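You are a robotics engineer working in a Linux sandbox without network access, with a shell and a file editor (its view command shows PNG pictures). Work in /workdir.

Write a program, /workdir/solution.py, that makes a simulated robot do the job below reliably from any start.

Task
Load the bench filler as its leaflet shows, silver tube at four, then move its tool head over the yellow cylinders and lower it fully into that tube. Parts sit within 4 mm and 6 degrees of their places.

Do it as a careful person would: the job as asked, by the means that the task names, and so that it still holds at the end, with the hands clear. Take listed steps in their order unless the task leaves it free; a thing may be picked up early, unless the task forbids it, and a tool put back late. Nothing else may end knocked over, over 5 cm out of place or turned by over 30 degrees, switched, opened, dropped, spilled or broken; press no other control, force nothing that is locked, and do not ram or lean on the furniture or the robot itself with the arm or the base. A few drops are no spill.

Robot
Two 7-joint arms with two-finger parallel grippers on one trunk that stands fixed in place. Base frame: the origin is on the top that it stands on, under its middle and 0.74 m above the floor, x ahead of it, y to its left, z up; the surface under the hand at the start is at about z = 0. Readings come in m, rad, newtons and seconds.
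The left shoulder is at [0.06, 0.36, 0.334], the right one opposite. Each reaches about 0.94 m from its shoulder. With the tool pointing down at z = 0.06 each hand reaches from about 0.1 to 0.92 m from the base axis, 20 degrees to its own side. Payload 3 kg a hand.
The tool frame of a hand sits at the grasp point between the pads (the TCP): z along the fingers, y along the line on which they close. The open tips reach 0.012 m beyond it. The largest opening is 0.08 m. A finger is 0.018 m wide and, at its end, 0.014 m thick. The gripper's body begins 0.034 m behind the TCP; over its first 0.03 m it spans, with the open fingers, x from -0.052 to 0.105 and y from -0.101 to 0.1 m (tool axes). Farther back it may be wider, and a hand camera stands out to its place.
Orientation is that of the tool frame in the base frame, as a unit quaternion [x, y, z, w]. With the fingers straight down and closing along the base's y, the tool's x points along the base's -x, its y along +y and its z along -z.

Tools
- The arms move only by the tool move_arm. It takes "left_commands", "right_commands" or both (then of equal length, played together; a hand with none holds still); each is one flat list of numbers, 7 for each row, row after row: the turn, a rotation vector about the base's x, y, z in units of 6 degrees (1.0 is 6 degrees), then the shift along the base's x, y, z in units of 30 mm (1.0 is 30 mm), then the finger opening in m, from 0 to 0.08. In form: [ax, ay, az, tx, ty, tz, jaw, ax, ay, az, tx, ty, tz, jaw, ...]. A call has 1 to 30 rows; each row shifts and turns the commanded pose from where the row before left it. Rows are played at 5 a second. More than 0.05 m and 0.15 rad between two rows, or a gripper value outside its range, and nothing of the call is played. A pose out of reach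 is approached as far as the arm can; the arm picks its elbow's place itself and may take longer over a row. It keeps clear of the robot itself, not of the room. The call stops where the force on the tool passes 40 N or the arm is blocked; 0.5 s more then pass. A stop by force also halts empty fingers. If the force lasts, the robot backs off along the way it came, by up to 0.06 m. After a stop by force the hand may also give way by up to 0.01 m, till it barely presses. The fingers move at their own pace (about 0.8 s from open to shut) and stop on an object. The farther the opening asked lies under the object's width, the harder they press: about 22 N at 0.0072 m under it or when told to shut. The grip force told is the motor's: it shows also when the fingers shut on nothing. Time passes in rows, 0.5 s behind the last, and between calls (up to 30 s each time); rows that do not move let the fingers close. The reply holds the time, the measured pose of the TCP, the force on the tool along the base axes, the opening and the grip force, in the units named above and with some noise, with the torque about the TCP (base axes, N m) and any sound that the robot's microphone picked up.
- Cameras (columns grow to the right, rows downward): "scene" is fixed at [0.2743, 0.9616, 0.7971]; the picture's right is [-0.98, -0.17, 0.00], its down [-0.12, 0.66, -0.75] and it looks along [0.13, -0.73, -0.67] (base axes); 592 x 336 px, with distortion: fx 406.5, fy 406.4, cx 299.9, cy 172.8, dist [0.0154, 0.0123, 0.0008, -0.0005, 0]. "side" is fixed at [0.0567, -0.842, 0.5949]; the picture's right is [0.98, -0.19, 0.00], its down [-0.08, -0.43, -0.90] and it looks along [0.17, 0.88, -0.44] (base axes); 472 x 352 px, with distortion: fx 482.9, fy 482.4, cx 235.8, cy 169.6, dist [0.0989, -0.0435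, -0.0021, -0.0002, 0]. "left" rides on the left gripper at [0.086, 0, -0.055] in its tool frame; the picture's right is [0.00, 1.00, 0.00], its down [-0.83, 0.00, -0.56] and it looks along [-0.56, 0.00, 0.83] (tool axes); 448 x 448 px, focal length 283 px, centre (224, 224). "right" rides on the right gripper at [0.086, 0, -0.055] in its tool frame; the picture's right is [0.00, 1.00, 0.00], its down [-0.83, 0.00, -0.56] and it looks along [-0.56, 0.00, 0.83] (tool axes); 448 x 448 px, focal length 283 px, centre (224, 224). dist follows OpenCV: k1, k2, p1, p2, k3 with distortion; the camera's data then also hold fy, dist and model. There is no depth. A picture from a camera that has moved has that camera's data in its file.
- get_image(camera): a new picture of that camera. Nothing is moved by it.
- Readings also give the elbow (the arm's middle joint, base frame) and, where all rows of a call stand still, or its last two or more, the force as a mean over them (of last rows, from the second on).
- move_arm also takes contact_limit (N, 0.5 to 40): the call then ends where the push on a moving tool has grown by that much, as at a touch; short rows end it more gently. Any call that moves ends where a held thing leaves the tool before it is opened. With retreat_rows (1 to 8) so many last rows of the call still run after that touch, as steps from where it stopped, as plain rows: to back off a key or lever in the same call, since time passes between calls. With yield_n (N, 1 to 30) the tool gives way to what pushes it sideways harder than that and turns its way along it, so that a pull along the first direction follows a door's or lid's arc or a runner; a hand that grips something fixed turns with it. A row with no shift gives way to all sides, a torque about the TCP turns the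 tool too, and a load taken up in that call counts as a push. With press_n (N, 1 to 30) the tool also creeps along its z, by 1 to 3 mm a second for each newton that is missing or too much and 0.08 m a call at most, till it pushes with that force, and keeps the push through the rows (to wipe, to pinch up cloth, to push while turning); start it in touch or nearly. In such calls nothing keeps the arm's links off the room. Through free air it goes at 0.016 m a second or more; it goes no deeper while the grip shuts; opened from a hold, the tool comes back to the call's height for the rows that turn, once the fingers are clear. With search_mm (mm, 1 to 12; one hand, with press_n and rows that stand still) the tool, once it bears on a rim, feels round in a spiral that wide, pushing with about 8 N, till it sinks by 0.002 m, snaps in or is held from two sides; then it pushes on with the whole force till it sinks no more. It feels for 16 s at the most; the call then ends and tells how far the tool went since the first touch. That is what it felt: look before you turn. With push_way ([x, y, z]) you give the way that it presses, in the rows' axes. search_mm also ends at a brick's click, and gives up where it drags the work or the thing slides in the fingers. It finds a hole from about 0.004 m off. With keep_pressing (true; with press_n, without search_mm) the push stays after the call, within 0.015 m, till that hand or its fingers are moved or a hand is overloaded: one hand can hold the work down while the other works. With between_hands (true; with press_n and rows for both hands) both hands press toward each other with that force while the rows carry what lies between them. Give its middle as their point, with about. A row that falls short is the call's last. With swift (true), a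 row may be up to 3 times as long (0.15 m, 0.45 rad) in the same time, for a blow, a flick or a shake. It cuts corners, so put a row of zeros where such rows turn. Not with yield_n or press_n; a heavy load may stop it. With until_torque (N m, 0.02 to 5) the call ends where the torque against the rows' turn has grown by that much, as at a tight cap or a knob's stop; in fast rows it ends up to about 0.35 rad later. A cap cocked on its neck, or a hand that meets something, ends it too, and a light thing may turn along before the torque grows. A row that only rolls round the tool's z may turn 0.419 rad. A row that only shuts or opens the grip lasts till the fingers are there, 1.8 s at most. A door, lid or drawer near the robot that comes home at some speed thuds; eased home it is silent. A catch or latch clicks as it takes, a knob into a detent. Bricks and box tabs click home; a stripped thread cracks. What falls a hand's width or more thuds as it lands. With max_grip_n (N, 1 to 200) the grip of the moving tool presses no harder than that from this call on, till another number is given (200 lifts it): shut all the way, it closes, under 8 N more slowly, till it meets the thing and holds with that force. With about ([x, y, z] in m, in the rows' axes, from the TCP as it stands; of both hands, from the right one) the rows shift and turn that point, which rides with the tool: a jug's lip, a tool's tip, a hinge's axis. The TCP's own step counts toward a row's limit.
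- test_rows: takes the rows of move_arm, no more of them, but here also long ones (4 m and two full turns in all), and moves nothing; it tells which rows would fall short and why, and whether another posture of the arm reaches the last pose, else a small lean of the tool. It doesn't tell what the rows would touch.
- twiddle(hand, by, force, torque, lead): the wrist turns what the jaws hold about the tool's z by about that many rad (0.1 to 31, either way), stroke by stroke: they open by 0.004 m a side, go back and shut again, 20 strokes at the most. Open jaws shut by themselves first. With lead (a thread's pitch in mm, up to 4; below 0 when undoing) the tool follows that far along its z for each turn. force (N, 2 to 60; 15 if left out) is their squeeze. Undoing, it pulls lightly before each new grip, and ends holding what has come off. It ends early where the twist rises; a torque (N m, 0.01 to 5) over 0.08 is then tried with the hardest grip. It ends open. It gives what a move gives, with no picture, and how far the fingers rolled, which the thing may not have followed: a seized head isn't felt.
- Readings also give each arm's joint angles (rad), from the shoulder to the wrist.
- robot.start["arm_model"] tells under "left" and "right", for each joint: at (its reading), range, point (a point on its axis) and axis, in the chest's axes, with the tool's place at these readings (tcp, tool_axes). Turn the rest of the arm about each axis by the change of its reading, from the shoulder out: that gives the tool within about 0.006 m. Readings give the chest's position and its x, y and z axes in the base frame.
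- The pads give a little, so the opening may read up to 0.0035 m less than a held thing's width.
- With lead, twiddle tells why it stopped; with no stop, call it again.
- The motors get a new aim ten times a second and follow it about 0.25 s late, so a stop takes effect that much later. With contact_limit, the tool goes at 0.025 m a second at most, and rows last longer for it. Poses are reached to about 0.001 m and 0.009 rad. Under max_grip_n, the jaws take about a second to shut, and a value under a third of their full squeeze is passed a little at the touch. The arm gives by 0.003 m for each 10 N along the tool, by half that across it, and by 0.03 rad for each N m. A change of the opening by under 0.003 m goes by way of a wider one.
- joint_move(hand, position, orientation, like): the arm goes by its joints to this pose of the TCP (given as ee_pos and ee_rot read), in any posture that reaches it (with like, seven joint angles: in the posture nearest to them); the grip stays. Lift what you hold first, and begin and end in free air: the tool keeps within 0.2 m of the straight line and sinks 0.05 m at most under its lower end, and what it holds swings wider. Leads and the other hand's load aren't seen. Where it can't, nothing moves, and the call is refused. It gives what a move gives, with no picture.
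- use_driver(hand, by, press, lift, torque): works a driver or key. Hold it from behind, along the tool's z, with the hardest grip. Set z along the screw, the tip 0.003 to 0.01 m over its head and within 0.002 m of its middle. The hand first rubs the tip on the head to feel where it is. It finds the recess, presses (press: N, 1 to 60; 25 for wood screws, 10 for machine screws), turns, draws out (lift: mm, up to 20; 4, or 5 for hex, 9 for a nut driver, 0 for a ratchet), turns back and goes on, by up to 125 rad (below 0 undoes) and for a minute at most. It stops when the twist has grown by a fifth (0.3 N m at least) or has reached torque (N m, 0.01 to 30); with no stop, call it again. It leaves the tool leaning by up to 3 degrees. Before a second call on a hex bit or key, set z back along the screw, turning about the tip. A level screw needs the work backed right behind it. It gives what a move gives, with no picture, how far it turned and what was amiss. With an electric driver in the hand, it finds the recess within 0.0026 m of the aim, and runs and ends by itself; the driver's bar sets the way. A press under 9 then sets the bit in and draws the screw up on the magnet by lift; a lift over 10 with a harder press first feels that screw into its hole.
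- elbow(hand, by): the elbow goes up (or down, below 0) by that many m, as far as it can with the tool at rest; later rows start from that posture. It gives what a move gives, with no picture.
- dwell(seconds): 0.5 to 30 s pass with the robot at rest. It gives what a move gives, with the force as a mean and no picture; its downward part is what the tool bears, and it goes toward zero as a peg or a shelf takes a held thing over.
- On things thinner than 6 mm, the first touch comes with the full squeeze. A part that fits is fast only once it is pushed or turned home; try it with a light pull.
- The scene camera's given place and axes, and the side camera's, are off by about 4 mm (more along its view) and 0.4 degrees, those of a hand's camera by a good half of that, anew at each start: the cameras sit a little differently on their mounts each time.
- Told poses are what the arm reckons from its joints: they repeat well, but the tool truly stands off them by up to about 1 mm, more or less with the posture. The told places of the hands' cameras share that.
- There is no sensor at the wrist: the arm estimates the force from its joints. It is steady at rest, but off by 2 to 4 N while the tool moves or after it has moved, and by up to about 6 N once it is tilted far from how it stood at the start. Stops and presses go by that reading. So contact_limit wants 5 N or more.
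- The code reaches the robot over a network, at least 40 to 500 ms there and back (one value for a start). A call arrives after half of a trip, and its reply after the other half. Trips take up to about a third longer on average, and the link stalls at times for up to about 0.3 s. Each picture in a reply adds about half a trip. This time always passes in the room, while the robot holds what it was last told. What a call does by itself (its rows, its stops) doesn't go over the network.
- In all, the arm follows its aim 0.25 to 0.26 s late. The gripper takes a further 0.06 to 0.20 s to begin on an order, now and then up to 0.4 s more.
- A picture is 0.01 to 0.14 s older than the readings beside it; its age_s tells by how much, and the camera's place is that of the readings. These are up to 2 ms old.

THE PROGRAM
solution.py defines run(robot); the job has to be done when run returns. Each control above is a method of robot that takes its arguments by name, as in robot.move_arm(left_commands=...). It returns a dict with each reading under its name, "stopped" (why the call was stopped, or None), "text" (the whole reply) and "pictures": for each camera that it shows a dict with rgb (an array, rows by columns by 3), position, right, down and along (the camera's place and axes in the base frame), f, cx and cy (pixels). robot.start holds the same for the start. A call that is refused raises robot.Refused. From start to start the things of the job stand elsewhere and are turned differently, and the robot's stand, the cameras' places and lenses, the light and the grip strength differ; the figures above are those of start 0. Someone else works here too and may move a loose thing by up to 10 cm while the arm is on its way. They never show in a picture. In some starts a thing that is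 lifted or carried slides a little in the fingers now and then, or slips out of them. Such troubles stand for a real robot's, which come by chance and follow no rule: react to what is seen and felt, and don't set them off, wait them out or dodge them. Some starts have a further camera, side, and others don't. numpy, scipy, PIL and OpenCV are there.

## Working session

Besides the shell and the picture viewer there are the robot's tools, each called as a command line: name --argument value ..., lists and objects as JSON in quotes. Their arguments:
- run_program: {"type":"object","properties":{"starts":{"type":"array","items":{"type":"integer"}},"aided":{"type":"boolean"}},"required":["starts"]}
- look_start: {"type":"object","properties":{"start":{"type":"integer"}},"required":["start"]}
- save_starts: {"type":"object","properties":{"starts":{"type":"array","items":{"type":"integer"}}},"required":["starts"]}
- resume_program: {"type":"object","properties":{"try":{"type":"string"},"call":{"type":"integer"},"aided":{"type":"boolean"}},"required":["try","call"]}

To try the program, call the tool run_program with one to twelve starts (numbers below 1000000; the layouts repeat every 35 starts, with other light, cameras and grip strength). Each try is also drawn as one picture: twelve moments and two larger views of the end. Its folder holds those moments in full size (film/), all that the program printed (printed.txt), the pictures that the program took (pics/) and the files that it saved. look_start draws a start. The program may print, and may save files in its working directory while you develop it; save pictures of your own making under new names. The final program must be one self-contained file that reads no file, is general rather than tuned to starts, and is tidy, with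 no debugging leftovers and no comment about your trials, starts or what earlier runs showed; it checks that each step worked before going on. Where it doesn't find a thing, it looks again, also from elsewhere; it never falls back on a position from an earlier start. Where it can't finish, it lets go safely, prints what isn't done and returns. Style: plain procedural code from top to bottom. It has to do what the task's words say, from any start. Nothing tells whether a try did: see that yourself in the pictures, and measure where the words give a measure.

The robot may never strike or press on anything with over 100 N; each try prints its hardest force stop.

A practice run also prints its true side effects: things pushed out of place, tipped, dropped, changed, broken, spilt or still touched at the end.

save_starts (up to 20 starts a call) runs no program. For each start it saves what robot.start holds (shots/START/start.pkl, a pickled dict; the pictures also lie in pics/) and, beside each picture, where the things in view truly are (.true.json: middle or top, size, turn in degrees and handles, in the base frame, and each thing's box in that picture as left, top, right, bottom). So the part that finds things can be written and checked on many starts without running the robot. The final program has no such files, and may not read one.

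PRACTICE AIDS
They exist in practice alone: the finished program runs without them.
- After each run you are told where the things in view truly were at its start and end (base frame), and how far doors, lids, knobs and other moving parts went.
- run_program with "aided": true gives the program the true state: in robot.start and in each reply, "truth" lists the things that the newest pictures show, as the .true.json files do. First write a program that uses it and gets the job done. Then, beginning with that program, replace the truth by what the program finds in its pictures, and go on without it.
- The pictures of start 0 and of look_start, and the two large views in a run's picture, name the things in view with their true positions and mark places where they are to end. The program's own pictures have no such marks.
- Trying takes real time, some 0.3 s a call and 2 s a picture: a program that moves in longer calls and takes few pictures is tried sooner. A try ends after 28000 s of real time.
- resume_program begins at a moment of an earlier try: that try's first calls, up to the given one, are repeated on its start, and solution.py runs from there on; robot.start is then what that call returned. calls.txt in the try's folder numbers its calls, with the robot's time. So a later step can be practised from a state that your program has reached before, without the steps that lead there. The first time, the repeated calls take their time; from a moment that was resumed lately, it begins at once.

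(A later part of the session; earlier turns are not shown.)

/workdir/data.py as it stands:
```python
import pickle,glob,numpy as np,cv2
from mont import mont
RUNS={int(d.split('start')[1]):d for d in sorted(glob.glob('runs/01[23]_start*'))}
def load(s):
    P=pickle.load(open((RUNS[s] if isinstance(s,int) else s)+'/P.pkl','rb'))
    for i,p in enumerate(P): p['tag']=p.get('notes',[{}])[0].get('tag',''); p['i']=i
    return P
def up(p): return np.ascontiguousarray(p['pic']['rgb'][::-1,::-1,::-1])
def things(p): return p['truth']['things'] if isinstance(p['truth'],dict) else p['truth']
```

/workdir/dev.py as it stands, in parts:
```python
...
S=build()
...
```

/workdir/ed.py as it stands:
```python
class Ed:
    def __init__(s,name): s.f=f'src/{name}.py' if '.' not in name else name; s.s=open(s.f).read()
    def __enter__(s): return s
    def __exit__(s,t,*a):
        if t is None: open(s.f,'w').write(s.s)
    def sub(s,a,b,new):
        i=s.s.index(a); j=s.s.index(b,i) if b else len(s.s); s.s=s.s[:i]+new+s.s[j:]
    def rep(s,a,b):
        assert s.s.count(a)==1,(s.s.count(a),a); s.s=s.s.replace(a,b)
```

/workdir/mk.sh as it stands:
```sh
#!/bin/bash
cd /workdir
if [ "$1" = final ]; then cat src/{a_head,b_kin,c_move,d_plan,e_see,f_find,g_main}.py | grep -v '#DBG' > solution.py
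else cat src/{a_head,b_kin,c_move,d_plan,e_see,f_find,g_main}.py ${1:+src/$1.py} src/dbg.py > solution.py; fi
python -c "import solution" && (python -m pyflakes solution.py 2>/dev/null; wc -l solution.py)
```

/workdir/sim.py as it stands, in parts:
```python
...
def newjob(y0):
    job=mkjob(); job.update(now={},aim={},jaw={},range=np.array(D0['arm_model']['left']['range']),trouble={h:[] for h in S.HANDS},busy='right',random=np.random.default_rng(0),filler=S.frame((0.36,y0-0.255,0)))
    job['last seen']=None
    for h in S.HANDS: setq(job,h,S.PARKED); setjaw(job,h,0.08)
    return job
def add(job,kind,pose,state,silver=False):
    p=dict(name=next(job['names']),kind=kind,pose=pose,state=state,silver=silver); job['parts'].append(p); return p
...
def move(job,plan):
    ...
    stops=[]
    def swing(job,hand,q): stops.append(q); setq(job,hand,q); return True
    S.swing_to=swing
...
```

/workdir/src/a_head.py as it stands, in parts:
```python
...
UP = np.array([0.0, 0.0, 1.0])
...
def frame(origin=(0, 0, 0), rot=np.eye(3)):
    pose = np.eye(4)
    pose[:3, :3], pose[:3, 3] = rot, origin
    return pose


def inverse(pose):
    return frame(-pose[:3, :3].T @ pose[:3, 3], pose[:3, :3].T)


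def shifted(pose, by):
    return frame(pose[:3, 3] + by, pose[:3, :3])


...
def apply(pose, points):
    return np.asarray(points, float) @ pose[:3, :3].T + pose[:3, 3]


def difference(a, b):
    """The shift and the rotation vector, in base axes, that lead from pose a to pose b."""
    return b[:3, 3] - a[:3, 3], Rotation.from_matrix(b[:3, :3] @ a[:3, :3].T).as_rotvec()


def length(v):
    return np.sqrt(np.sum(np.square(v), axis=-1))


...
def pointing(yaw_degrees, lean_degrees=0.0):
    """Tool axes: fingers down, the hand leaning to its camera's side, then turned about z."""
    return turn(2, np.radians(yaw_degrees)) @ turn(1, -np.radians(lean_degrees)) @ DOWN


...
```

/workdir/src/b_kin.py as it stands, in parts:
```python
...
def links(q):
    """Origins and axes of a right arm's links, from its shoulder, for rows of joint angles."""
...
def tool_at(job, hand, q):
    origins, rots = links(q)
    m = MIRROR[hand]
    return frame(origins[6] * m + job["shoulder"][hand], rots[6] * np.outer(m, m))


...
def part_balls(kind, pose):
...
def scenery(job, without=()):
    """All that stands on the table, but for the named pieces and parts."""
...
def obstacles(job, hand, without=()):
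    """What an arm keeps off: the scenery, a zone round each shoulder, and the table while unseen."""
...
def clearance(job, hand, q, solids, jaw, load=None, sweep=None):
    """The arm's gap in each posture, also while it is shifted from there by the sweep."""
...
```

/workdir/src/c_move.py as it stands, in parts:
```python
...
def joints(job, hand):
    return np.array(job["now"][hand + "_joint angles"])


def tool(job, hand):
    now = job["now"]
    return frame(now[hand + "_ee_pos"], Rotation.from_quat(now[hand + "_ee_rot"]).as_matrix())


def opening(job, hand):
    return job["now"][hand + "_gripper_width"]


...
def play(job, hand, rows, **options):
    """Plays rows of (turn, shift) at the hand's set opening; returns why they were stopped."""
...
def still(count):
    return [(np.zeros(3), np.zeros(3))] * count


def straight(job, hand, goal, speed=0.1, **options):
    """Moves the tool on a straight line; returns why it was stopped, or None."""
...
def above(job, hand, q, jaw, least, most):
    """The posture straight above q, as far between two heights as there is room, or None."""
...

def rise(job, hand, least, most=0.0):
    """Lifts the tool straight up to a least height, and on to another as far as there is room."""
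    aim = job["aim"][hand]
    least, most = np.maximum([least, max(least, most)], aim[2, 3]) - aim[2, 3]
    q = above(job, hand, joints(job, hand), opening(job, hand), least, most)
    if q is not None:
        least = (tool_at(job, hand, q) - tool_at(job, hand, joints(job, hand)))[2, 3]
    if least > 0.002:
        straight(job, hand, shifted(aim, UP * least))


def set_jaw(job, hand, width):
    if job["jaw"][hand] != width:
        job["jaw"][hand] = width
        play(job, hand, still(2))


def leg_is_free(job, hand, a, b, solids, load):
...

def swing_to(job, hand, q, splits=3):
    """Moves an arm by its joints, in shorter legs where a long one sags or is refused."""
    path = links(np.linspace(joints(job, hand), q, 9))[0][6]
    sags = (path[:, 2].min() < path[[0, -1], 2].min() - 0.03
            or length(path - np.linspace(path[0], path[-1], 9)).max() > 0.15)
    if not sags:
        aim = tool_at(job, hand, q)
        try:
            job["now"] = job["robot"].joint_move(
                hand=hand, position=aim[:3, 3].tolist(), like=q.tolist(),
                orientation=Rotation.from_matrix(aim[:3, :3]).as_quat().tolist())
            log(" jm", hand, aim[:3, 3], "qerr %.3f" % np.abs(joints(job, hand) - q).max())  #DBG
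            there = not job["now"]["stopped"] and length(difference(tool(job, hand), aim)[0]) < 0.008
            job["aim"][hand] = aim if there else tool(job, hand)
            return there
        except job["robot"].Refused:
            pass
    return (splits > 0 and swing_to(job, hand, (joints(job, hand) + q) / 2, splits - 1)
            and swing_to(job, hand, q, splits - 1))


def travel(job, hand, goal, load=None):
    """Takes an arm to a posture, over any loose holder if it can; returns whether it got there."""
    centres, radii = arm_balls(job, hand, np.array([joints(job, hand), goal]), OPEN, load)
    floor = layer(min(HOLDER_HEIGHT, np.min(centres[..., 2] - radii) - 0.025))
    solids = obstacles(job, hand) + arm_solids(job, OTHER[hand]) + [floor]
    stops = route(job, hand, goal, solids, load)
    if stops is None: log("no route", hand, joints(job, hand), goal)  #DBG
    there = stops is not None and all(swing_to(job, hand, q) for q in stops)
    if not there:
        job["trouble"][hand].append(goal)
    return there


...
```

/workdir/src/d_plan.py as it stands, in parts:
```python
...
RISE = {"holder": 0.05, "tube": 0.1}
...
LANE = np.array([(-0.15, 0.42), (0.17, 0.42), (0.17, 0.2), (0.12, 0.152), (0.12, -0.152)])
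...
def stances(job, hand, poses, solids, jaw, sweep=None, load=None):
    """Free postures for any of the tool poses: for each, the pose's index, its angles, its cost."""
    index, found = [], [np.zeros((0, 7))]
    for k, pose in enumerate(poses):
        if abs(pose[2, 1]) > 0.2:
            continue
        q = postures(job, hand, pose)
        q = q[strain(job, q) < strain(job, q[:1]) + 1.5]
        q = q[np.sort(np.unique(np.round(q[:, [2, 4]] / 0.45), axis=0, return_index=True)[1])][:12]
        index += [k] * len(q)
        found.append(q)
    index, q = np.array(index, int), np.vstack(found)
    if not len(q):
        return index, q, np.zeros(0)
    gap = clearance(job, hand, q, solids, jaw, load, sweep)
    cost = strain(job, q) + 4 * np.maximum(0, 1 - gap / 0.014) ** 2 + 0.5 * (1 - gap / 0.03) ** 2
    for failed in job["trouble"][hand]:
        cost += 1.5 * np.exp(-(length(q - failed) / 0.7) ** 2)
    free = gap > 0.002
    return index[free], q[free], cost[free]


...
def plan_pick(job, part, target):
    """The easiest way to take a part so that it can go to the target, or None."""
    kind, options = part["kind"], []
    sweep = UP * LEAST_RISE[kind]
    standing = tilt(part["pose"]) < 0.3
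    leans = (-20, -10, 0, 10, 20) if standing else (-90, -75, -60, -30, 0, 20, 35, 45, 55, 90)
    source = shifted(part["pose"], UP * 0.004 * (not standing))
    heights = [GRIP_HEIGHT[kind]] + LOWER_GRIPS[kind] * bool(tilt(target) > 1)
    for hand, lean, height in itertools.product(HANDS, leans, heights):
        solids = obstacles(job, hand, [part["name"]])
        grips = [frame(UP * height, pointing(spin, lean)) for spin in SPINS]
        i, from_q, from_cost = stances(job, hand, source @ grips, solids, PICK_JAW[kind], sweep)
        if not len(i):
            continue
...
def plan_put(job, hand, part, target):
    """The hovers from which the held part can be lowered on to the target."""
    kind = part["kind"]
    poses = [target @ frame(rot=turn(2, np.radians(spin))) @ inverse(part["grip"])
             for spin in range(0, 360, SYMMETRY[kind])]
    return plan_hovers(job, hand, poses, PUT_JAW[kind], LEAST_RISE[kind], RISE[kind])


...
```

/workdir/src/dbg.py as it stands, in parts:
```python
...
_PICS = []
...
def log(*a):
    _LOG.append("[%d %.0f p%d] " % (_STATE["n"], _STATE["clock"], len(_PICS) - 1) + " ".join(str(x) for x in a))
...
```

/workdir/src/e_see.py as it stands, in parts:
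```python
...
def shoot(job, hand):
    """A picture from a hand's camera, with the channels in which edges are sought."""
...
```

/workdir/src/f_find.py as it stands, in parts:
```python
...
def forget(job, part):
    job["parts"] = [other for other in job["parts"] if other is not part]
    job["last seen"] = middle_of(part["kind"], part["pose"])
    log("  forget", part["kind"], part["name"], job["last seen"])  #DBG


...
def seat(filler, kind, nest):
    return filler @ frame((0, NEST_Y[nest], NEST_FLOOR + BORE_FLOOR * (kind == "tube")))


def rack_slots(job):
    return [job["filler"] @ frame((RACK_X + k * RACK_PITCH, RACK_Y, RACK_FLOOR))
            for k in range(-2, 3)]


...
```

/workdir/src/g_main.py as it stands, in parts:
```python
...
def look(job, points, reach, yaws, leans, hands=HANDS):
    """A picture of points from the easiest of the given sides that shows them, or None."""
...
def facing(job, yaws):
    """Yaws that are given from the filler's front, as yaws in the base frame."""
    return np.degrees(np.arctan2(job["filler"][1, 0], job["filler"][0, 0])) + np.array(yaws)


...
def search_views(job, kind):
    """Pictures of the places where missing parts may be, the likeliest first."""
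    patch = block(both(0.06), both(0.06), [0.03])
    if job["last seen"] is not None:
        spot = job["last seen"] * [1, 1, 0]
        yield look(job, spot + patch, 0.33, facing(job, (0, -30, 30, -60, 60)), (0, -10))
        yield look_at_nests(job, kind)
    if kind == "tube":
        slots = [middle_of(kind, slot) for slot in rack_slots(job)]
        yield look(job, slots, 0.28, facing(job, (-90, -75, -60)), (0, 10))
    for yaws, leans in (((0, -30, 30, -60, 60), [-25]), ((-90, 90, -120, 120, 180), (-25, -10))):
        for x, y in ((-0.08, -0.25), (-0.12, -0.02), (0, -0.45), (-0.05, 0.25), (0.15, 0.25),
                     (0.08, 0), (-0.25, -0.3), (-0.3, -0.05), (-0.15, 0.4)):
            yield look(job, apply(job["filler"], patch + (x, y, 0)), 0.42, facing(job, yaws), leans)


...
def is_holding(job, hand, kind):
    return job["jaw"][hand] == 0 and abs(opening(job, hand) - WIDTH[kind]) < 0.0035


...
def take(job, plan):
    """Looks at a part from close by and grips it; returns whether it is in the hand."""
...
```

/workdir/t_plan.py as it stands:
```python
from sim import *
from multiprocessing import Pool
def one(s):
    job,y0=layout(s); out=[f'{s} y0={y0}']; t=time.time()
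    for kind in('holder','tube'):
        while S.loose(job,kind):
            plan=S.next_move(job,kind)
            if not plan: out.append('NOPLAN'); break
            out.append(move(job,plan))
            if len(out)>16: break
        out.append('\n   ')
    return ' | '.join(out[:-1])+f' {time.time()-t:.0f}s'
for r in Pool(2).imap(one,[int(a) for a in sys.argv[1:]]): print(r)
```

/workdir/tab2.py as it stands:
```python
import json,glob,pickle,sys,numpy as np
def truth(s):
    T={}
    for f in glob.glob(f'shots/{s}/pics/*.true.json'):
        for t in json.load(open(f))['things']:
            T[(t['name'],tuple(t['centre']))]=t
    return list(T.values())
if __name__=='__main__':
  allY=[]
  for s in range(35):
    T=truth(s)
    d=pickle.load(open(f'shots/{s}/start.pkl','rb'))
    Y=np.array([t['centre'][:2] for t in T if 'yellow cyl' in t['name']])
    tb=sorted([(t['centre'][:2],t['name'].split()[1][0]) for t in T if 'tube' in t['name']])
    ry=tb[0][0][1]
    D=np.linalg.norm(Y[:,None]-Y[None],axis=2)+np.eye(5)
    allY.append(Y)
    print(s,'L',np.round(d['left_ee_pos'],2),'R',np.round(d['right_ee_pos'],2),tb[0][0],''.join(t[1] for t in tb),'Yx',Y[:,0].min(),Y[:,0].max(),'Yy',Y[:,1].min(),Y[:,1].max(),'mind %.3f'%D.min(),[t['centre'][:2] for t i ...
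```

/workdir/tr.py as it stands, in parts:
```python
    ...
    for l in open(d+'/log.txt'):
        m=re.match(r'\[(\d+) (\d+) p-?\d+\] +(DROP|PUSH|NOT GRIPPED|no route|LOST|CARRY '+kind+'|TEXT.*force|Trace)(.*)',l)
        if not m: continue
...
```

```bash
cd /workdir; cat > p5.py <<'EOF'
from ed import Ed
with Ed('d_plan') as e:
    e.rep('leans = (-20, -10, 0, 10, 20) if standing','leans = range(-30, 31, 10) if standing')
with Ed('c_move') as e:
    e.sub('def rise(','def set_jaw','''def rise(job, hand, least, most=0.0):
    """Lifts the tool straight up: to a least height if it can, to another if there is ample room."""
    aim, q, jaw = job["aim"][hand], joints(job, hand), opening(job, hand)
    least, most = np.maximum([least, max(least, most)], aim[2, 3]) - aim[2, 3]
    fixed = scenery({**job, "parts": []})
    while least > 0 and (clearance(job, hand, q, fixed, jaw, sweep=UP * least)[0]
                         < min(clearance(job, hand, q, fixed, jaw)[0], 0) - 0.002):
        log("RISE CUT")  #DBG
        least -= 0.01
    top = above(job, hand, q, jaw, least, most)
    if top is not None:
        least = (tool_at(job, hand, top) - tool_at(job, hand, q))[2, 3]
    if least > 0.002:
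        straight(job, hand, shifted(aim, UP * least))


''')
    e.sub('def swing_to(','        aim = tool_at(job, hand, q)','''def swing_to(job, hand, q, longest=np.inf, splits=4):
    """Moves an arm by its joints, in shorter legs where one is too long, sags or is refused."""
    path = links(np.linspace(joints(job, hand), q, 9))[0][6]
    sags = (path[:, 2].min() < path[[0, -1], 2].min() - 0.03
            or length(path - np.linspace(path[0], path[-1], 9)).max() > 0.15)
    if not sags and (length(path[-1] - path[0]) < longest or not splits):
''')
    e.rep('''    return (splits > 0 and swing_to(job, hand, (joints(job, hand) + q) / 2, splits - 1)
            and swing_to(job, hand, q, splits - 1))
''','''    return (splits > 0 and swing_to(job, hand, (joints(job, hand) + q) / 2, longest, splits - 1)
            and swing_to(job, hand, q, longest, splits - 1))
''')
    e.rep('''    there = stops is not None and all(swing_to(job, hand, q) for q in stops)
    if not there:
''','''    longest = np.inf if load is None else 0.12
    there = stops is not None and all(swing_to(job, hand, q, longest) for q in stops)
    if not there and (load is None or opening(job, hand) > 0.01):
''')
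with Ed('b_kin') as e:
    e.rep('''            free = gap > 0
''','''            free = gap > -0.004
''')
with Ed('sim.py') as e:
    e.s=e.s.replace('def swing(job,hand,q)','def swing(job,hand,q,l=0)')
with Ed('g_main') as e:
    e.rep('yield look(job, spot + patch, 0.33, facing(job, (0, -30, 30, -60, 60)), (0, -10))','yield look(job, spot + patch, 0.33, facing(job, range(-90, 91, 30)), (0, -10))')
with Ed('tr.py') as e:
    e.rep("TEXT.*force|","TEXT.*passed|TEXT.*blocked|NO LANE|RISE CUT|")
EOF
python p5.py; cat > src/exp6.py <<'EOF'

# ---- experiment: let each tube go once somewhere on its way, to practise the recovery
_plan_lane, _swing_to, _drop = plan_lane, swing_to, {"n": 0, "q": None}
def plan_lane(job, hand, part, target):
    stops = _plan_lane(job, hand, part, target)
    _drop["rng"] = rng = np.random.default_rng(int(job["now"]["clock"] * 1000))
    if stops and part["state"] == "seated" and _drop["n"] < 5:
        _drop.update(q=stops[rng.integers(len(stops))], n=_drop["n"] + 1)
    return stops
def swing_to(job, hand, q, *a):
    if q is not _drop["q"]:
        return _swing_to(job, hand, q, *a)
    shift, swing = difference(job["aim"][hand], tool_at(job, hand, q)); n = max(3, int(length(swing) / 0.14) + 1); k = _drop["rng"].integers(1, n + 1)
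    log("DROP", np.round(apply(inverse(job["filler"]), tool(job, hand)[:3, 3] + shift * (k - .4) / n), 3), job["filler"][:3, 3])
    rows = [[*np.degrees(swing) / 6 / n * (i < n), *shift / 0.03 / n * (i < n), 0.03 * (i >= k)] for i in range(n + 1)]
    job["now"] = job["robot"].move_arm(**{hand + "_commands": np.ravel(rows).tolist()})
    play(job, hand, still(2)); job["aim"][hand] = tool(job, hand)
    return False
EOF
./mk.sh exp6; OMP_NUM_THREADS=1 python t_plan.py 6 3 0 1
```

```text
2007 solution.py
6 y0=0.35 | r1.5(123,-30)>-150 r5 n1 z7 | r1.4(29,-20)>-150 r5 n2 z7 | r1.2(113,-20)>-150 r5 n3 z9 | l2.5(103,-30)>-150 r5 n2 z9 | l0.8(-173,0)>-150 r5 n1 z7 | 
    | l1.4(45,-10) lane 19 tries 0 cost 18.7 t1 | l1.2(60,-30) lane 19 tries 0 cost 16.7 t1 | l1.4(120,-30) lane 16 tries 0 cost 14.7 t1 | l0.7(45,-20) lane 14 tries 0 cost 12.4 t0 | l3.3(-135,30) lane 17 tries 13 cost 21.4 t1 24s
3 y0=0.55 | l3.5(126,-20)>-150 r5 n3 z7 | l2.2(-168,-20)>-150 r4 n2 z10 | l2.0(174,-20)>-150 r4 n2 z6 | l1.7(124,-20)>-150 r5 n2 z8 | r3.0(113,30)>45 r5 n2 z7 | 
    | l2.5(135,-20) lane 19 tries 0 cost 18.3 t0 | l1.2(135,-20) lane 19 tries 0 cost 18.7 t1 | l1.1(120,-20) lane 16 tries 0 cost 14.8 t0 | l0.7(75,-20) lane 14 tries 0 cost 12.2 t0 | l2.1(75,-30) lane 16 tries 0 cost 15.6 t1 30s
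0 y0=0.4 | r1.4(77,-30)>-150 r5 n2 z7 | r1.4(143,-20)>-150 r5 n2 z7 | r1.1(122,-20)>-150 r5 n2 z8 | l2.5(-96,10)>30 r5 n1 z7 | l0.8(-163,0)>-150 r5 n1 z7 | 
    | l1.3(-45,0) lane 21 tries 5 cost 26.9 t0 | l1.4(60,-20) lane 19 tries 0 cost 17.4 t1 | l1.3(135,-30) lane 16 tries 0 cost 15.5 t1 | l0.6(60,-20) lane 14 tries 0 cost 13.0 t0 | l2.1(60,-30) lane 16 tries 0 cost 15.2 t0 24s
1 y0=0.45 | r1.5(79,-20)>-150 r5 n1 z7 | r1.2(159,-20)>-150 r5 n2 z7 | r1.3(110,-20)>-150 r5 n1 z7 | r1.6(49,-30)>-150 r5 n2 z8 | r0.8(-44,0)>30 r5 n2 z7 | 
    | l2.3(-45,10) lane 20 tries 4 cost 24.1 t1 | l1.2(60,-30) lane 19 tries 0 cost 16.9 t0 | l1.2(135,-30) lane 16 tries 1 cost 16.3 t1 | l0.7(75,-20) lane 14 tries 0 cost 12.1 t0 | l1.9(-135,20) lane 16 tries 6 cost 18.6 t2 23s
```

run_program --starts '[6,12,11,14]' --aided true

```text
start 6: the program ran to its end; ended at 2041 s after 909 calls; force stops 0; side effects: none; picture: runs/020_start6/film.png
truly, at the start (base frame, m): small yellow cylinder middle [0.235, -0.109, 0.035], turned 3.0 degrees; short black tube middle [0.239, 0.47, 0.063], turned -90.0 degrees; small yellow cylinder middle [0.219, -0.222, 0.035], turned 163.0 degrees; short black tube middle [0.471, 0.47, 0.063], turned -90.0 degrees; small yellow cylinder middle [0.343, -0.175, 0.035], turned -91.0 degrees; short black tube middle [0.355, 0.47, 0.063], turned -90.0 degrees; small yellow cylinder middle [0.324, -0.282, 0.035], turned -113.0 degrees; short silver tube middle [0.297, 0.47, 0.063], turned -90.0 degrees; small yellow cylinder middle [0.428, -0.194, 0.035], turned -97.0 degrees; short black tube middle [0.413, 0.47, 0.063], turned -90.0 degrees; filler leaflet middle [0.59, -0.053, 0.133], turned -91.0 degrees; yellow hose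 plug middle [0.375, -0.47, 0.008], turned -90.0 degrees; yellow hose plug middle [0.375, -0.39, 0.008], turned -90.0 degrees; blue hose plug middle [0.375, -0.53, 0.008], turned -90.0 degrees; yellow air hose middle [0.27, -0.43, 0.003]; blue hose plug middle [0.375, -0.61, 0.008], turned -90.0 degrees
truly, at the end (base frame, m): small yellow cylinder middle [0.359, 0.247, 0.051], turned 90.0 degrees; short black tube middle [0.359, 0.247, 0.086], turned -119.0 degrees; small yellow cylinder middle [0.36, 0.019, 0.051], turned -90.0 degrees; short black tube middle [0.359, 0.17, 0.086], turned -115.0 degrees; small yellow cylinder middle [0.359, 0.17, 0.051], turned 90.0 degrees; short black tube middle [0.359, -0.057, 0.086], turned -119.0 degrees; small yellow cylinder middle [0.36, -0.058, 0.051], turned -90.0 degrees; short silver tube middle [0.566, 0.194, 0.013], turned 144.0 degrees; small yellow cylinder middle [0.36, 0.095, 0.051], turned 0.0 degrees; short black tube middle [0.36, 0.096, 0.086], turned 162.0 degrees; filler tool head middle [0.361, 0.35, 0.249], slid to 0.0 (shut 0.0, open 0.04)
truly, parts that move: filler tool head slides from 0 (shut) to 40 (open) mm: 0 at the start, 0 to 0 on the way, 0 at the end; filler carriage slides from 0 (shut) to 407 (open) mm: 0 at the start, 0 to 0 on the way, 0 at the end
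Not done: setting the tubes into the holders; sliding the head to four; lowering the head into the silver tube

start 12: the program ran to its end; ended at 1728 s after 912 calls; force stops 0; side effects: none; picture: runs/020_start12/film.png
truly, at the start (base frame, m): small yellow cylinder middle [0.115, -0.155, 0.035], turned -155.0 degrees; short black tube middle [0.239, 0.52, 0.063], turned -90.0 degrees; small yellow cylinder middle [0.221, -0.27, 0.035], turned 0.0 degrees; short black tube middle [0.471, 0.52, 0.063], turned -90.0 degrees; small yellow cylinder middle [0.208, -0.113, 0.035], turned 112.0 degrees; short black tube middle [0.355, 0.52, 0.063], turned -90.0 degrees; small yellow cylinder middle [0.397, -0.21, 0.035], turned 28.0 degrees; short silver tube middle [0.297, 0.52, 0.063], turned -90.0 degrees; small yellow cylinder middle [0.42, -0.115, 0.035], turned -80.0 degrees; short black tube middle [0.413, 0.52, 0.063], turned -90.0 degrees; filler tool head middle [0.361, 0.4, 0.249], slid to 0.0 (shut 0.0, open 0.04); filler carriage middle [0.415, 0.4, 0.182], slid to 0.0 (shut 0.0, open 0.407); hose chart middle [0.624, -0.59, 0.133], turned -90.0 degrees; blue hose plug middle [0.375, -0.48, 0.008], turned -90.0 degrees; yellow hose plug middle [0.375, -0.42, 0.008], turned -90.0 degrees; blue hose plug middle [0.375, -0.56, 0.008], turned -90.0 degrees
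truly, at the end (base frame, m): small yellow cylinder middle [0.36, 0.069, 0.051], turned -91.0 degrees; short black tube middle [0.359, 0.221, 0.086], turned -105.0 degrees; small yellow cylinder middle [0.36, -0.007, 0.051], turned -180.0 degrees; short black tube middle [0.36, 0.146, 0.086], turned -63.0 degrees; small yellow cylinder middle [0.36, 0.221, 0.051], turned -90.0 degrees; short black tube middle [0.36, -0.006, 0.086], turned 44.0 degrees; small yellow cylinder middle [0.36, 0.145, 0.051], turned 90.0 degrees; short silver tube middle [0.478, -0.002, 0.013], turned -178.0 degrees; small yellow cylinder middle [0.36, 0.297, 0.051], turned -90.0 degrees; short black tube middle [0.504, 0.139, 0.013], turned 178.0 degrees; filler tool head middle [0.361, 0.4, 0.249], slid to 0.0 (shut 0.0, open 0.04); filler carriage middle [0.415, 0.4, 0.182], slid to 0.0 (shut 0.0, open 0.407)
truly, parts that move: filler tool head slides from 0 (shut) to 40 (open) mm: 0 at the start, 0 to 0 on the way, 0 at the end; filler carriage slides from 0 (shut) to 407 (open) mm: 0 at the start, 0 to 0 on the way, 0 at the end
Not done: setting the tubes into the holders; sliding the head to four; lowering the head into the silver tube

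start 11: the program ran to its end; ended at 2352 s after 1009 calls; force stops 0; side effects: none; picture: runs/020_start11/film.png
truly, at the start (base frame, m): small yellow cylinder middle [0.085, -0.111, 0.035], turned 54.0 degrees; short black tube middle [0.239, 0.57, 0.063], turned -90.0 degrees; small yellow cylinder middle [0.244, -0.182, 0.035], turned -156.0 degrees; short black tube middle [0.471, 0.57, 0.063], turned -90.0 degrees; small yellow cylinder middle [0.225, -0.075, 0.035], turned -169.0 degrees; short black tube middle [0.355, 0.57, 0.063], turned -90.0 degrees; small yellow cylinder middle [0.408, -0.215, 0.035], turned -89.0 degrees; short silver tube middle [0.297, 0.57, 0.063], turned -90.0 degrees; small yellow cylinder middle [0.422, -0.13, 0.035], turned 109.0 degrees; short black tube middle [0.413, 0.57, 0.063], turned -90.0 degrees; filler tool head middle [0.361, 0.45, 0.249], slid to 0.0 (shut 0.0, open 0.04); filler carriage middle [0.415, 0.45, 0.182], slid to 0.0 (shut 0.0, open 0.407); hose chart middle [0.624, -0.54, 0.133], turned -90.0 degrees; yellow hose plug middle [0.375, -0.37, 0.008], turned -90.0 degrees; blue hose plug middle [0.375, -0.43, 0.008], turned -90.0 degrees; yellow hose plug middle [0.375, -0.29, 0.008], turned -90.0 degrees
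truly, at the end (base frame, m): small yellow cylinder middle [0.359, 0.119, 0.051], turned -180.0 degrees; short black tube middle [0.359, 0.042, 0.086], turned 168.0 degrees; small yellow cylinder middle [0.359, 0.194, 0.051], turned 0.0 degrees; short black tube middle [0.36, 0.194, 0.086], turned 118.0 degrees; small yellow cylinder middle [0.36, 0.347, 0.051], turned -90.0 degrees; short black tube middle [0.486, 0.374, 0.013], turned -177.0 degrees; small yellow cylinder middle [0.359, 0.042, 0.051], turned 0.0 degrees; short silver tube middle [0.36, 0.12, 0.086], turned -101.0 degrees; small yellow cylinder middle [0.359, 0.271, 0.051], turned -180.0 degrees; short black tube middle [-0.008, -0.345, 0.013], turned 56.0 degrees; filler tool head middle [0.361, 0.45, 0.249], slid to 0.0 (shut 0.0, open 0.04); filler carriage middle [0.415, 0.45, 0.182], slid to 0.0 (shut 0.0, open 0.407)
truly, parts that move: filler tool head slides from 0 (shut) to 40 (open) mm: 0 at the start, 0 to 0 on the way, 0 at the end; filler carriage slides from 0 (shut) to 407 (open) mm: 0 at the start, 0 to 0 on the way, 0 at the end
Not done: setting the tubes into the holders; sliding the head to four; lowering the head into the silver tube

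start 14: the program ran to its end; ended at 2936 s after 1093 calls; force stops 0; side effects: none; picture: runs/020_start14/film.png
truly, at the start (base frame, m): small yellow cylinder middle [0.091, 0.137, 0.035], turned 31.0 degrees; short black tube middle [0.239, 0.67, 0.063], turned -90.0 degrees; small yellow cylinder middle [0.22, 0.01, 0.035], turned -14.0 degrees; short black tube middle [0.471, 0.67, 0.063], turned -90.0 degrees; small yellow cylinder middle [0.363, 0.009, 0.035], turned -51.0 degrees; short black tube middle [0.355, 0.67, 0.063], turned -90.0 degrees; small yellow cylinder middle [0.39, -0.124, 0.035], turned -177.0 degrees; short silver tube middle [0.297, 0.67, 0.063], turned -90.0 degrees; small yellow cylinder middle [0.465, 0.001, 0.035], turned 30.0 degrees; short black tube middle [0.413, 0.67, 0.063], turned -90.0 degrees; filler tool head middle [0.361, 0.55, 0.249], slid to 0.0 (shut 0.0, open 0.04); filler carriage middle [0.415, 0.55, 0.182], slid to 0.0 (shut 0.0, open 0.407); filler leaflet middle [0.617, 0.136, 0.133], turned -90.0 degrees; yellow hose plug middle [0.375, -0.19, 0.008], turned -90.0 degrees; yellow hose plug middle [0.375, -0.27, 0.008], turned -90.0 degrees
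truly, at the end (base frame, m): small yellow cylinder middle [0.359, 0.295, 0.051], turned 0.0 degrees; short black tube middle [0.524, 0.363, 0.013], turned 140.0 degrees; small yellow cylinder middle [0.36, 0.219, 0.051], turned 0.0 degrees; short black tube middle [0.36, 0.371, 0.086], turned -48.0 degrees; small yellow cylinder middle [0.359, 0.446, 0.051], turned 90.0 degrees; short black tube middle [0.359, 0.143, 0.086], turned 117.0 degrees; small yellow cylinder middle [0.36, 0.143, 0.051], turned 180.0 degrees; short silver tube middle [0.083, 0.977, 0.013], turned 139.0 degrees; small yellow cylinder middle [0.36, 0.37, 0.051], turned 0.0 degrees; short black tube middle [0.467, 0.228, 0.013], turned 180.0 degrees; filler tool head middle [0.361, 0.55, 0.249], slid to 0.0 (shut 0.0, open 0.04); filler carriage middle [0.415, 0.55, 0.182], slid to 0.0 (shut 0.0, open 0.407)
truly, parts that move: filler tool head slides from 0 (shut) to 40 (open) mm: 0 at the start, 0 to 0 on the way, 0 at the end; filler carriage slides from 0 (shut) to 407 (open) mm: 0 at the start, 0 to 0 on the way, 0 at the end
Not done: setting the tubes into the holders; sliding the head to four; lowering the head into the silver tube
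```

```bash
cd /workdir; python tr.py '020*'
```

```text
== runs/020_start11 CARRYl2[36,57,11]>[36,4,3]; 
 DROP[48,31]; LOST@207; CARRYl1[41,57,11]>[36,4,3]; p33 at [49,37,1] t90; 
 DROP[45,5]; LOST@238; p35 at [-1,-34,1] t90; CARRYl1[61,69,2]>[36,4,3]; CARRYl1[47,57,11]>[36,4,3]; 
 DROP[50,61]; LOST@405; CARRYl1[24,57,11]>[36,4,3]; p80 at [63,65,1] t90; 
 DROP[37,4]; LOST@439; CARRYl1[30,57,11]>[36,12,3]; 
 DROP[52,38]; LOST@534; p105 at [51,38,6] t0; CARRYl1[51,38,10]>[36,12,3]; PUSHl1[66,65][-7,1]; p150 at [57,67,1] t90; CARRYl2[58,71,2]>[36,19,3]
== runs/020_start12 CARRYl1[36,52,11]>[36,-1,3]; 
 DROP[35,53]; LOST@203; CARRYl1[41,52,11]>[36,-1,3]; p37 at [36,61,1] t90; 
 DROP[48,22]; LOST@229; p39 at [50,14,1] t90; CARRYl2[36,65,2]>[36,-1,3]; p69 at [30,52,15] t11; p69 at [29,52,6] t7; p70 at [30,52,14] t13; p76 at [36,53,17] t21; p77 at [36,53,14] t21; p79 at [27,72,1] t90; CARRYl2[23,70,2]>[36,-1,3]; CARRYl1[47,52,11]>[36,14,3]; 
 DROP[48,29]; LOST@549; CARRYl2[54,35,2]>[36,14,3]; p104 at [51,32,1] t90; CARRYl1[24,52,11]>[36,22,3]; NOT GRIPPED@588; CARRYl1[30,52,11]>[36,7,3]; 
 DROP[48,7]; LOST@689; p132 at [48,0,1] t90; CARRYl1[24,52,11]>[36,22,3]; 
 DROP[53,39]; LOST@742; PUSHl1[61,35][-1,7]; p142 at [60,38,1] t90; CARRYl1[60,48,2]>[24,52,0]; p143 at [56,45,1] t90; CARRYl1[24,52,11]>[36,22,3]
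== runs/020_start14 CARRYl2[36,67,11]>[36,14,3]; 
 DROP[39,14]; LOST@209; CARRYl1[30,67,11]>[36,22,3]; 
 DROP[35,72]; LOST@231; p33 at [8,98,1] t90; CARRYl1[41,67,11]>[36,30,3]; 
 DROP[43,30]; LOST@289; p43 at [47,23,1] t90; CARRYl1[47,67,11]>[36,30,3]; 
 DROP[50,47]; LOST@340; CARRYl1[24,67,11]>[36,30,3]; p53 at [60,47,1] t90; 
 DROP[48,30]; LOST@372; p55 at [52,36,1] t90; CARRYl3[57,50,2]>[17,9,1]; p78 at [23,10,11] t90; p79 at [23,10,8] t90; CARRYl5[27,10,2]>[36,37,3]; p81 at [23,10,1] t90; PUSHl12[-8,-25][7,0]; no route@514; PUSHl10[34,18][-6,4]; CARRYl2[12,100,2]>[36,22,3]; CARRYl2[11,101,2]>[36,22,3]
== runs/020_start6 CARRYl1[35,47,11]>[36,-6,3]; 
 DROP[53,50]; LOST@193; CARRYl0[53,49,10]>[36,-6,3]; p33 at [53,49,6] t0; CARRYl1[30,47,11]>[36,2,3]; 
 DROP[53,30]; LOST@253; p39 at [56,19,1] t90; CARRYl2[41,47,11]>[36,10,3]; 
 DROP[52,29]; LOST@309; p49 at [51,28,6] t0; CARRYl0[51,28,10]>[36,10,3]; CARRYl1[47,47,11]>[36,17,3]; 
 DROP[48,23]; LOST@393; p63 at [48,22,6] t0; CARRYl1[48,22,10]>[36,17,3]; CARRYl3[24,47,11]>[36,25,3]; 
 DROP[53,30]; LOST@450; PUSHl4[-7,11][-6,4]; p70 at [53,30,6] t0; CARRYl1[53,30,10]>[36,25,3]; PUSHl8[51,5][0,7]; PUSHl7[51,5][0,7]
```

```bash
cd /workdir; sed -n 196,204p runs/020_start11/calls.txt | tr '\n' ';'; cat > src/exp7.py <<'EOF'

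def trial(job):
    rng = np.random.default_rng(int(job["now"]["clock"] * 1000)); hand = "left"
    for k, slot in enumerate(rack_slots(job)):
        job["parts"].append(dict(name=k, kind="tube", pose=slot, state="seated", silver=False))
    for part in job["parts"][::-1]:
        spot = job["filler"] @ frame((0.21, 0.33, 0)); plan = plan_pick(job, part, spot)
        if not plan or not take(job, plan): set_jaw(job, hand, 0.042); rise(job, hand, 0.2); continue
        forget(job, part); rise(job, hand, 0.2); o = plan_put(job, hand, part, spot)
        if not o or not travel(job, hand, o[0][3], part_balls("tube", part["grip"])): continue
        for _ in range(9):
            v, h, w = rng.choice([0.015, 0.03, 0.045, 0.07]), rng.choice([0.032, 0.05, 0.12]), rng.choice([0, 0, 0.3])
            straight(job, hand, shifted(o[0][2], UP * h), 0.06)
            if not is_holding(job, hand, "tube"): log("RESULT natural"); break
            rows = [[0, 0, np.degrees(w) / 30, 0, -v / 5 / 0.03, 0, 0.03 * (i >= 2)] for i in range(5)]
            job["now"] = job["robot"].move_arm(left_commands=np.ravel(rows).tolist()); job["aim"][hand] = tool(job, hand); job["jaw"][hand] = 0.045
            straight(job, hand, shifted(o[0][2], UP * max(h, 0.06)), 0.05); shoot(job, hand)
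            T = _PICS[-1]["truth"]; T = [t for t in (T["things"] if isinstance(T, dict) else T) if "tube" in t["name"] and t["tilt"] < 10 and length((t["centre"] - spot[:3, 3])[:2]) < 0.07]
            log("RESULT", v, h, w, bool(T))
            if not T: break
            g = shifted(o[0][2], (T[0]["centre"] - spot[:3, 3]) * [1, 1, 0])
            straight(job, hand, shifted(g, UP * 0.04)); straight(job, hand, g); set_jaw(job, hand, 0); straight(job, hand, shifted(g, UP * 0.03))
        rise(job, hand, 0.2)
    return False
STEPS = (STEPS[0], ("trial", trial))
EOF
./mk.sh exp7
```

```text
196 298.5 s joint_move;197 300.1 s joint_move;198 302.4 s joint_move;199 303.6 s joint_move;200 304.9 s joint_move;201 306.2 s joint_move;202 307.4 s joint_move;203 308.9 s joint_move;204 310.8 s joint_move;2014 solution.py
```

run_program --starts '[1,11,3]' --aided true

```text
start 1: the program ran to its end; ended at 330 s after 224 calls; force stops 0; side effects: none; picture: runs/021_start1/film.png
truly, at the start (base frame, m): small yellow cylinder middle [0.178, -0.073, 0.035], turned 80.0 degrees; short black tube middle [0.239, 0.57, 0.063], turned -90.0 degrees; small yellow cylinder middle [0.229, -0.179, 0.035], turned 109.0 degrees; short black tube middle [0.471, 0.57, 0.063], turned -90.0 degrees; small yellow cylinder middle [0.241, 0.051, 0.035], turned -131.0 degrees; short black tube middle [0.355, 0.57, 0.063], turned -90.0 degrees; small yellow cylinder middle [0.388, -0.211, 0.035], turned -164.0 degrees; short silver tube middle [0.297, 0.57, 0.063], turned -90.0 degrees; small yellow cylinder middle [0.348, -0.08, 0.035], turned 39.0 degrees; short black tube middle [0.413, 0.57, 0.063], turned -90.0 degrees; filler tool head middle [0.361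, 0.45, 0.249], slid to 0.0 (shut 0.0, open 0.04); filler carriage middle [0.415, 0.45, 0.182], slid to 0.0 (shut 0.0, open 0.407); yellow hose plug middle [0.375, -0.37, 0.008], turned -90.0 degrees; yellow hose plug middle [0.375, -0.29, 0.008], turned -90.0 degrees; blue hose plug middle [0.375, -0.43, 0.008], turned -90.0 degrees; hose chart middle [0.624, -0.54, 0.133], turned -90.0 degrees
truly, at the end (base frame, m): small yellow cylinder middle [0.178, -0.073, 0.035], turned 80.0 degrees; short black tube middle [0.493, 0.464, 0.013], turned 41.0 degrees; small yellow cylinder middle [0.229, -0.179, 0.035], turned 109.0 degrees; short black tube middle [0.6, 0.407, 0.013], turned 45.0 degrees; small yellow cylinder middle [0.241, 0.051, 0.035], turned -131.0 degrees; short black tube middle [0.496, 0.532, 0.013], turned 94.0 degrees; small yellow cylinder middle [0.388, -0.211, 0.035], turned -164.0 degrees; short silver tube middle [0.634, 0.458, 0.013], turned 65.0 degrees; small yellow cylinder middle [0.348, -0.08, 0.035], turned 39.0 degrees; short black tube middle [0.484, 0.385, 0.013], turned -168.0 degrees; filler tool head middle [0.361, 0.45, 0.249], slid to 0.0 (shut 0.0, open 0.04); filler carriage middle [0.415, 0.45, 0.182], slid to 0.0 (shut 0.0, open 0.407)
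truly, parts that move: filler tool head slides from 0 (shut) to 40 (open) mm: 0 at the start, 0 to 0 on the way, 0 at the end; filler carriage slides from 0 (shut) to 407 (open) mm: 0 at the start, 0 to 0 on the way, 0 at the end
Not done: trial

start 11: the program ran to its end; ended at 233 s after 153 calls; force stops 0; side effects: none; picture: runs/021_start11/film.png
truly, at the start (base frame, m): small yellow cylinder middle [0.085, -0.111, 0.035], turned 54.0 degrees; short black tube middle [0.239, 0.57, 0.063], turned -90.0 degrees; small yellow cylinder middle [0.244, -0.182, 0.035], turned -156.0 degrees; short black tube middle [0.471, 0.57, 0.063], turned -90.0 degrees; small yellow cylinder middle [0.225, -0.075, 0.035], turned -169.0 degrees; short black tube middle [0.355, 0.57, 0.063], turned -90.0 degrees; small yellow cylinder middle [0.408, -0.215, 0.035], turned -89.0 degrees; short silver tube middle [0.297, 0.57, 0.063], turned -90.0 degrees; small yellow cylinder middle [0.422, -0.13, 0.035], turned 109.0 degrees; short black tube middle [0.413, 0.57, 0.063], turned -90.0 degrees; filler tool head middle [0.361, 0.45, 0.249], slid to 0.0 (shut 0.0, open 0.04); filler carriage middle [0.415, 0.45, 0.182], slid to 0.0 (shut 0.0, open 0.407); hose chart middle [0.624, -0.54, 0.133], turned -90.0 degrees; yellow hose plug middle [0.375, -0.37, 0.008], turned -90.0 degrees; blue hose plug middle [0.375, -0.43, 0.008], turned -90.0 degrees; yellow hose plug middle [0.375, -0.29, 0.008], turned -90.0 degrees
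truly, at the end (base frame, m): small yellow cylinder middle [0.085, -0.111, 0.035], turned 54.0 degrees; short black tube middle [0.555, 0.525, 0.013], turned -91.0 degrees; small yellow cylinder middle [0.244, -0.182, 0.035], turned -156.0 degrees; short black tube middle [0.48, 0.459, 0.013], turned 168.0 degrees; small yellow cylinder middle [0.225, -0.075, 0.035], turned -169.0 degrees; short black tube middle [0.66, 0.44, 0.013], turned -116.0 degrees; small yellow cylinder middle [0.408, -0.215, 0.035], turned -89.0 degrees; short silver tube middle [0.526, 0.242, 0.013], turned 86.0 degrees; small yellow cylinder middle [0.422, -0.13, 0.035], turned 109.0 degrees; short black tube middle [0.509, 0.677, 0.013], turned -48.0 degrees; filler tool head middle [0.361, 0.45, 0.249], slid to 0.0 (shut 0.0, open 0.04); filler carriage middle [0.415, 0.45, 0.182], slid to 0.0 (shut 0.0, open 0.407)
truly, parts that move: filler tool head slides from 0 (shut) to 40 (open) mm: 0 at the start, 0 to 0 on the way, 0 at the end; filler carriage slides from 0 (shut) to 407 (open) mm: 0 at the start, 0 to 0 on the way, 0 at the end
Not done: trial

start 3: the program ran to its end; ended at 286 s after 172 calls; force stops 0; side effects: none; picture: runs/021_start3/film.png
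truly, at the start (base frame, m): small yellow cylinder middle [0.082, 0.204, 0.035], turned -112.0 degrees; short black tube middle [0.239, 0.67, 0.063], turned -90.0 degrees; small yellow cylinder middle [0.166, 0.02, 0.035], turned -126.0 degrees; short black tube middle [0.471, 0.67, 0.063], turned -90.0 degrees; small yellow cylinder middle [0.298, -0.018, 0.035], turned -108.0 degrees; short black tube middle [0.355, 0.67, 0.063], turned -90.0 degrees; small yellow cylinder middle [0.384, -0.098, 0.035], turned 4.0 degrees; short silver tube middle [0.297, 0.67, 0.063], turned -90.0 degrees; small yellow cylinder middle [0.429, 0.0, 0.035], turned -84.0 degrees; short black tube middle [0.413, 0.67, 0.063], turned -90.0 degrees; filler tool head middle [0.361, 0.55, 0.249], slid to 0.0 (shut 0.0, open 0.04); filler carriage middle [0.415, 0.55, 0.182], slid to 0.0 (shut 0.0, open 0.407); filler leaflet middle [0.606, 0.164, 0.133], turned -88.0 degrees; hose chart middle [0.624, -0.44, 0.133], turned -90.0 degrees; yellow hose plug middle [0.375, -0.19, 0.008], turned -90.0 degrees; yellow hose plug middle [0.375, -0.27, 0.008], turned -90.0 degrees
truly, at the end (base frame, m): small yellow cylinder middle [0.082, 0.204, 0.035], turned -112.0 degrees; short black tube middle [0.562, 0.498, 0.013], turned 134.0 degrees; small yellow cylinder middle [0.166, 0.02, 0.035], turned -126.0 degrees; short black tube middle [0.687, 0.793, 0.013], turned 37.0 degrees; small yellow cylinder middle [0.298, -0.018, 0.035], turned -108.0 degrees; short black tube middle [0.485, 0.589, 0.013], turned 157.0 degrees; small yellow cylinder middle [0.384, -0.098, 0.035], turned 4.0 degrees; short silver tube middle [0.642, 0.451, 0.013], turned -80.0 degrees; small yellow cylinder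 middle [0.429, 0.0, 0.035], turned -84.0 degrees; short black tube middle [0.65, 0.617, 0.013], turned 128.0 degrees; filler tool head middle [0.361, 0.55, 0.249], slid to 0.0 (shut 0.0, open 0.04); filler carriage middle [0.415, 0.55, 0.182], slid to 0.0 (shut 0.0, open 0.407)
truly, parts that move: filler tool head slides from 0 (shut) to 40 (open) mm: 0 at the start, 0 to 0 on the way, 0 at the end; filler carriage slides from 0 (shut) to 407 (open) mm: 0 at the start, 0 to 0 on the way, 0 at the end
Not done: trial
```

```bash
cd /workdir; grep -h RESULT runs/021*/log.txt | awk '{k=$5" "$6; n[k]++; if($8=="True") t[k]++; m[$7]++; if($8=="True") u[$7]++} END{for(k in n) print k, t[k]+0"/"n[k]; for(k in m) print "spin",k,u[k]+0"/"m[k]}' | sort
```

```text
0.015 0.032 3/3
0.015 0.05 0/1
0.015 0.12 0/3
0.03 0.032 3/3
0.03 0.05 1/1
0.03 0.12 0/4
0.045 0.032 5/5
0.045 0.05 2/3
0.045 0.12 2/3
0.07 0.032 2/3
0.07 0.05 1/2
0.07 0.12 1/4
spin 0.0 16/27
spin 0.3 4/8
```

```bash
cd /workdir; cat > t27.py <<'EOF'
from sim import *
from multiprocessing import Pool
XS=np.arange(-0.18,-0.07,0.015); YS=np.arange(0.42,-0.02,-0.03)
def one(a):
    y0,y,hand,leans=a; job=newjob(y0); F=job['filler']; row=''
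    for i in range(5): add(job,'holder',S.seat(F,'holder',i+1),'seated')
    sol=S.obstacles(job,hand,['rack'])
    for x in XS:
        c=S.stances(job,hand,[F@S.frame((x,y,0.13),S.pointing(s,l)) for s in S.SPINS for l in leans],sol,0.025)[2]
        row+=str(min(9,int(c.min()))) if len(c) else '.'
    return row
if __name__=='__main__':
    with Pool(2) as P:
        C=[(y0,h,l) for y0 in(0.35,0.4,0.45,0.5,0.55) for h,l in(('left',(-20,20)),('left',(-30,30)),('right',(-30,0,30)))]
        M=[P.map(one,[(y0,y,h,l) for y in YS]) for y0,h,l in C]
    print('     ',' '.join(f'{y0}{h[0]}{l[-1]}'.ljust(8) for y0,h,l in C))
    for y,r in zip(YS,zip(*M)): print('%5.2f'%y,' '.join(r))
EOF
time OMP_NUM_THREADS=1 python t27.py
```

```text
      0.35l20  0.35l30  0.35r30  0.4l20   0.4l30   0.4r30   0.45l20  0.45l30  0.45r30  0.5l20   0.5l30   0.5r30   0.55l20  0.55l30  0.55r30 
 0.42 42110000 00000000 ........ 00000000 00000000 ........ 00000000 00000000 ........ 00000000 00000000 ........ 00000000 00000000 ........
 0.39 ..521100 32000000 ........ 21100000 00000000 ........ 00000000 00000000 ........ 00000000 00000000 ........ 00000000 00000000 ........
 0.36 ....4220 .7310000 ........ .3221000 10000000 ........ 10000000 00000000 ........ 00000000 00000000 ........ 00000000 00000000 ........
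 0.33 ......42 ...52210 ........ ...74221 .2110000 ........ 22211000 00000000 ........ 00000000 00000000 ........ 00000000 00000000 ........
 0.30 ......73 .....432 ........ .....632 ...53211 ........ ...53211 22110000 ........ 21110012 00000000 ........ 00000001 00000000 ........
 0.27 ........ ........ ........ ......6. ......45 ........ .....4.. ..553323 ........ .452222. 11111112 ........ 0010001. 00000012 ........
 0.24 ........ ........ ........ ........ .......8 ........ ......4. .......6 ........ ....423. 4345.335 ........ 3312113. 01111124 ........
 0.21 ......63 .....442 .....300 .......4 .......6 ........ ......75 .......4 ........ .....523 ......42 ........ .4242211 10.74212 ........
 0.18 .....622 ..522000 ..200000 ......72 ......20 .....000 ......83 .......6 .......0 ......42 ......72 .......1 ...34221 .424.521 ........
 0.15 ...32210 .3100000 .0000000 .....542 ...32000 ...00000 .......3 .....110 ....0000 ......72 .....410 ....1100 ....4432 ..422311 ......41
 0.12 .3211000 10000000 00000000 ....3210 ..310000 ..000000 ......31 ....2000 ...20000 ......21 ....3100 ....0000 .....311 ...31000 .....000
 0.09 21100000 00000000 00000000 ..521100 42100000 10000000 ......20 ...31000 ...00000 ......22 ....2000 ....0000 .....321 ...62000 ....0000
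 0.06 00000000 00000000 00000000 42110000 00000000 00000000 ...52110 .5210000 .2000000 ......31 ...61000 ...10000 ......31 ....2100 ....0000
 0.03 00000000 00000000 00000000 11000000 00000000 00000000 ..311000 21000000 00000000 .....220 ..510000 ..200000 ......71 ....2000 ....0000
 0.00 00000000 00000000 00000000 00000000 00000000 00000000 21110000 00000000 00000000 ...32100 .3100000 .0000000 .....421 ...31000 ...00000
real	0m35.271s
user	1m4.929s
sys	0m1.475s
```

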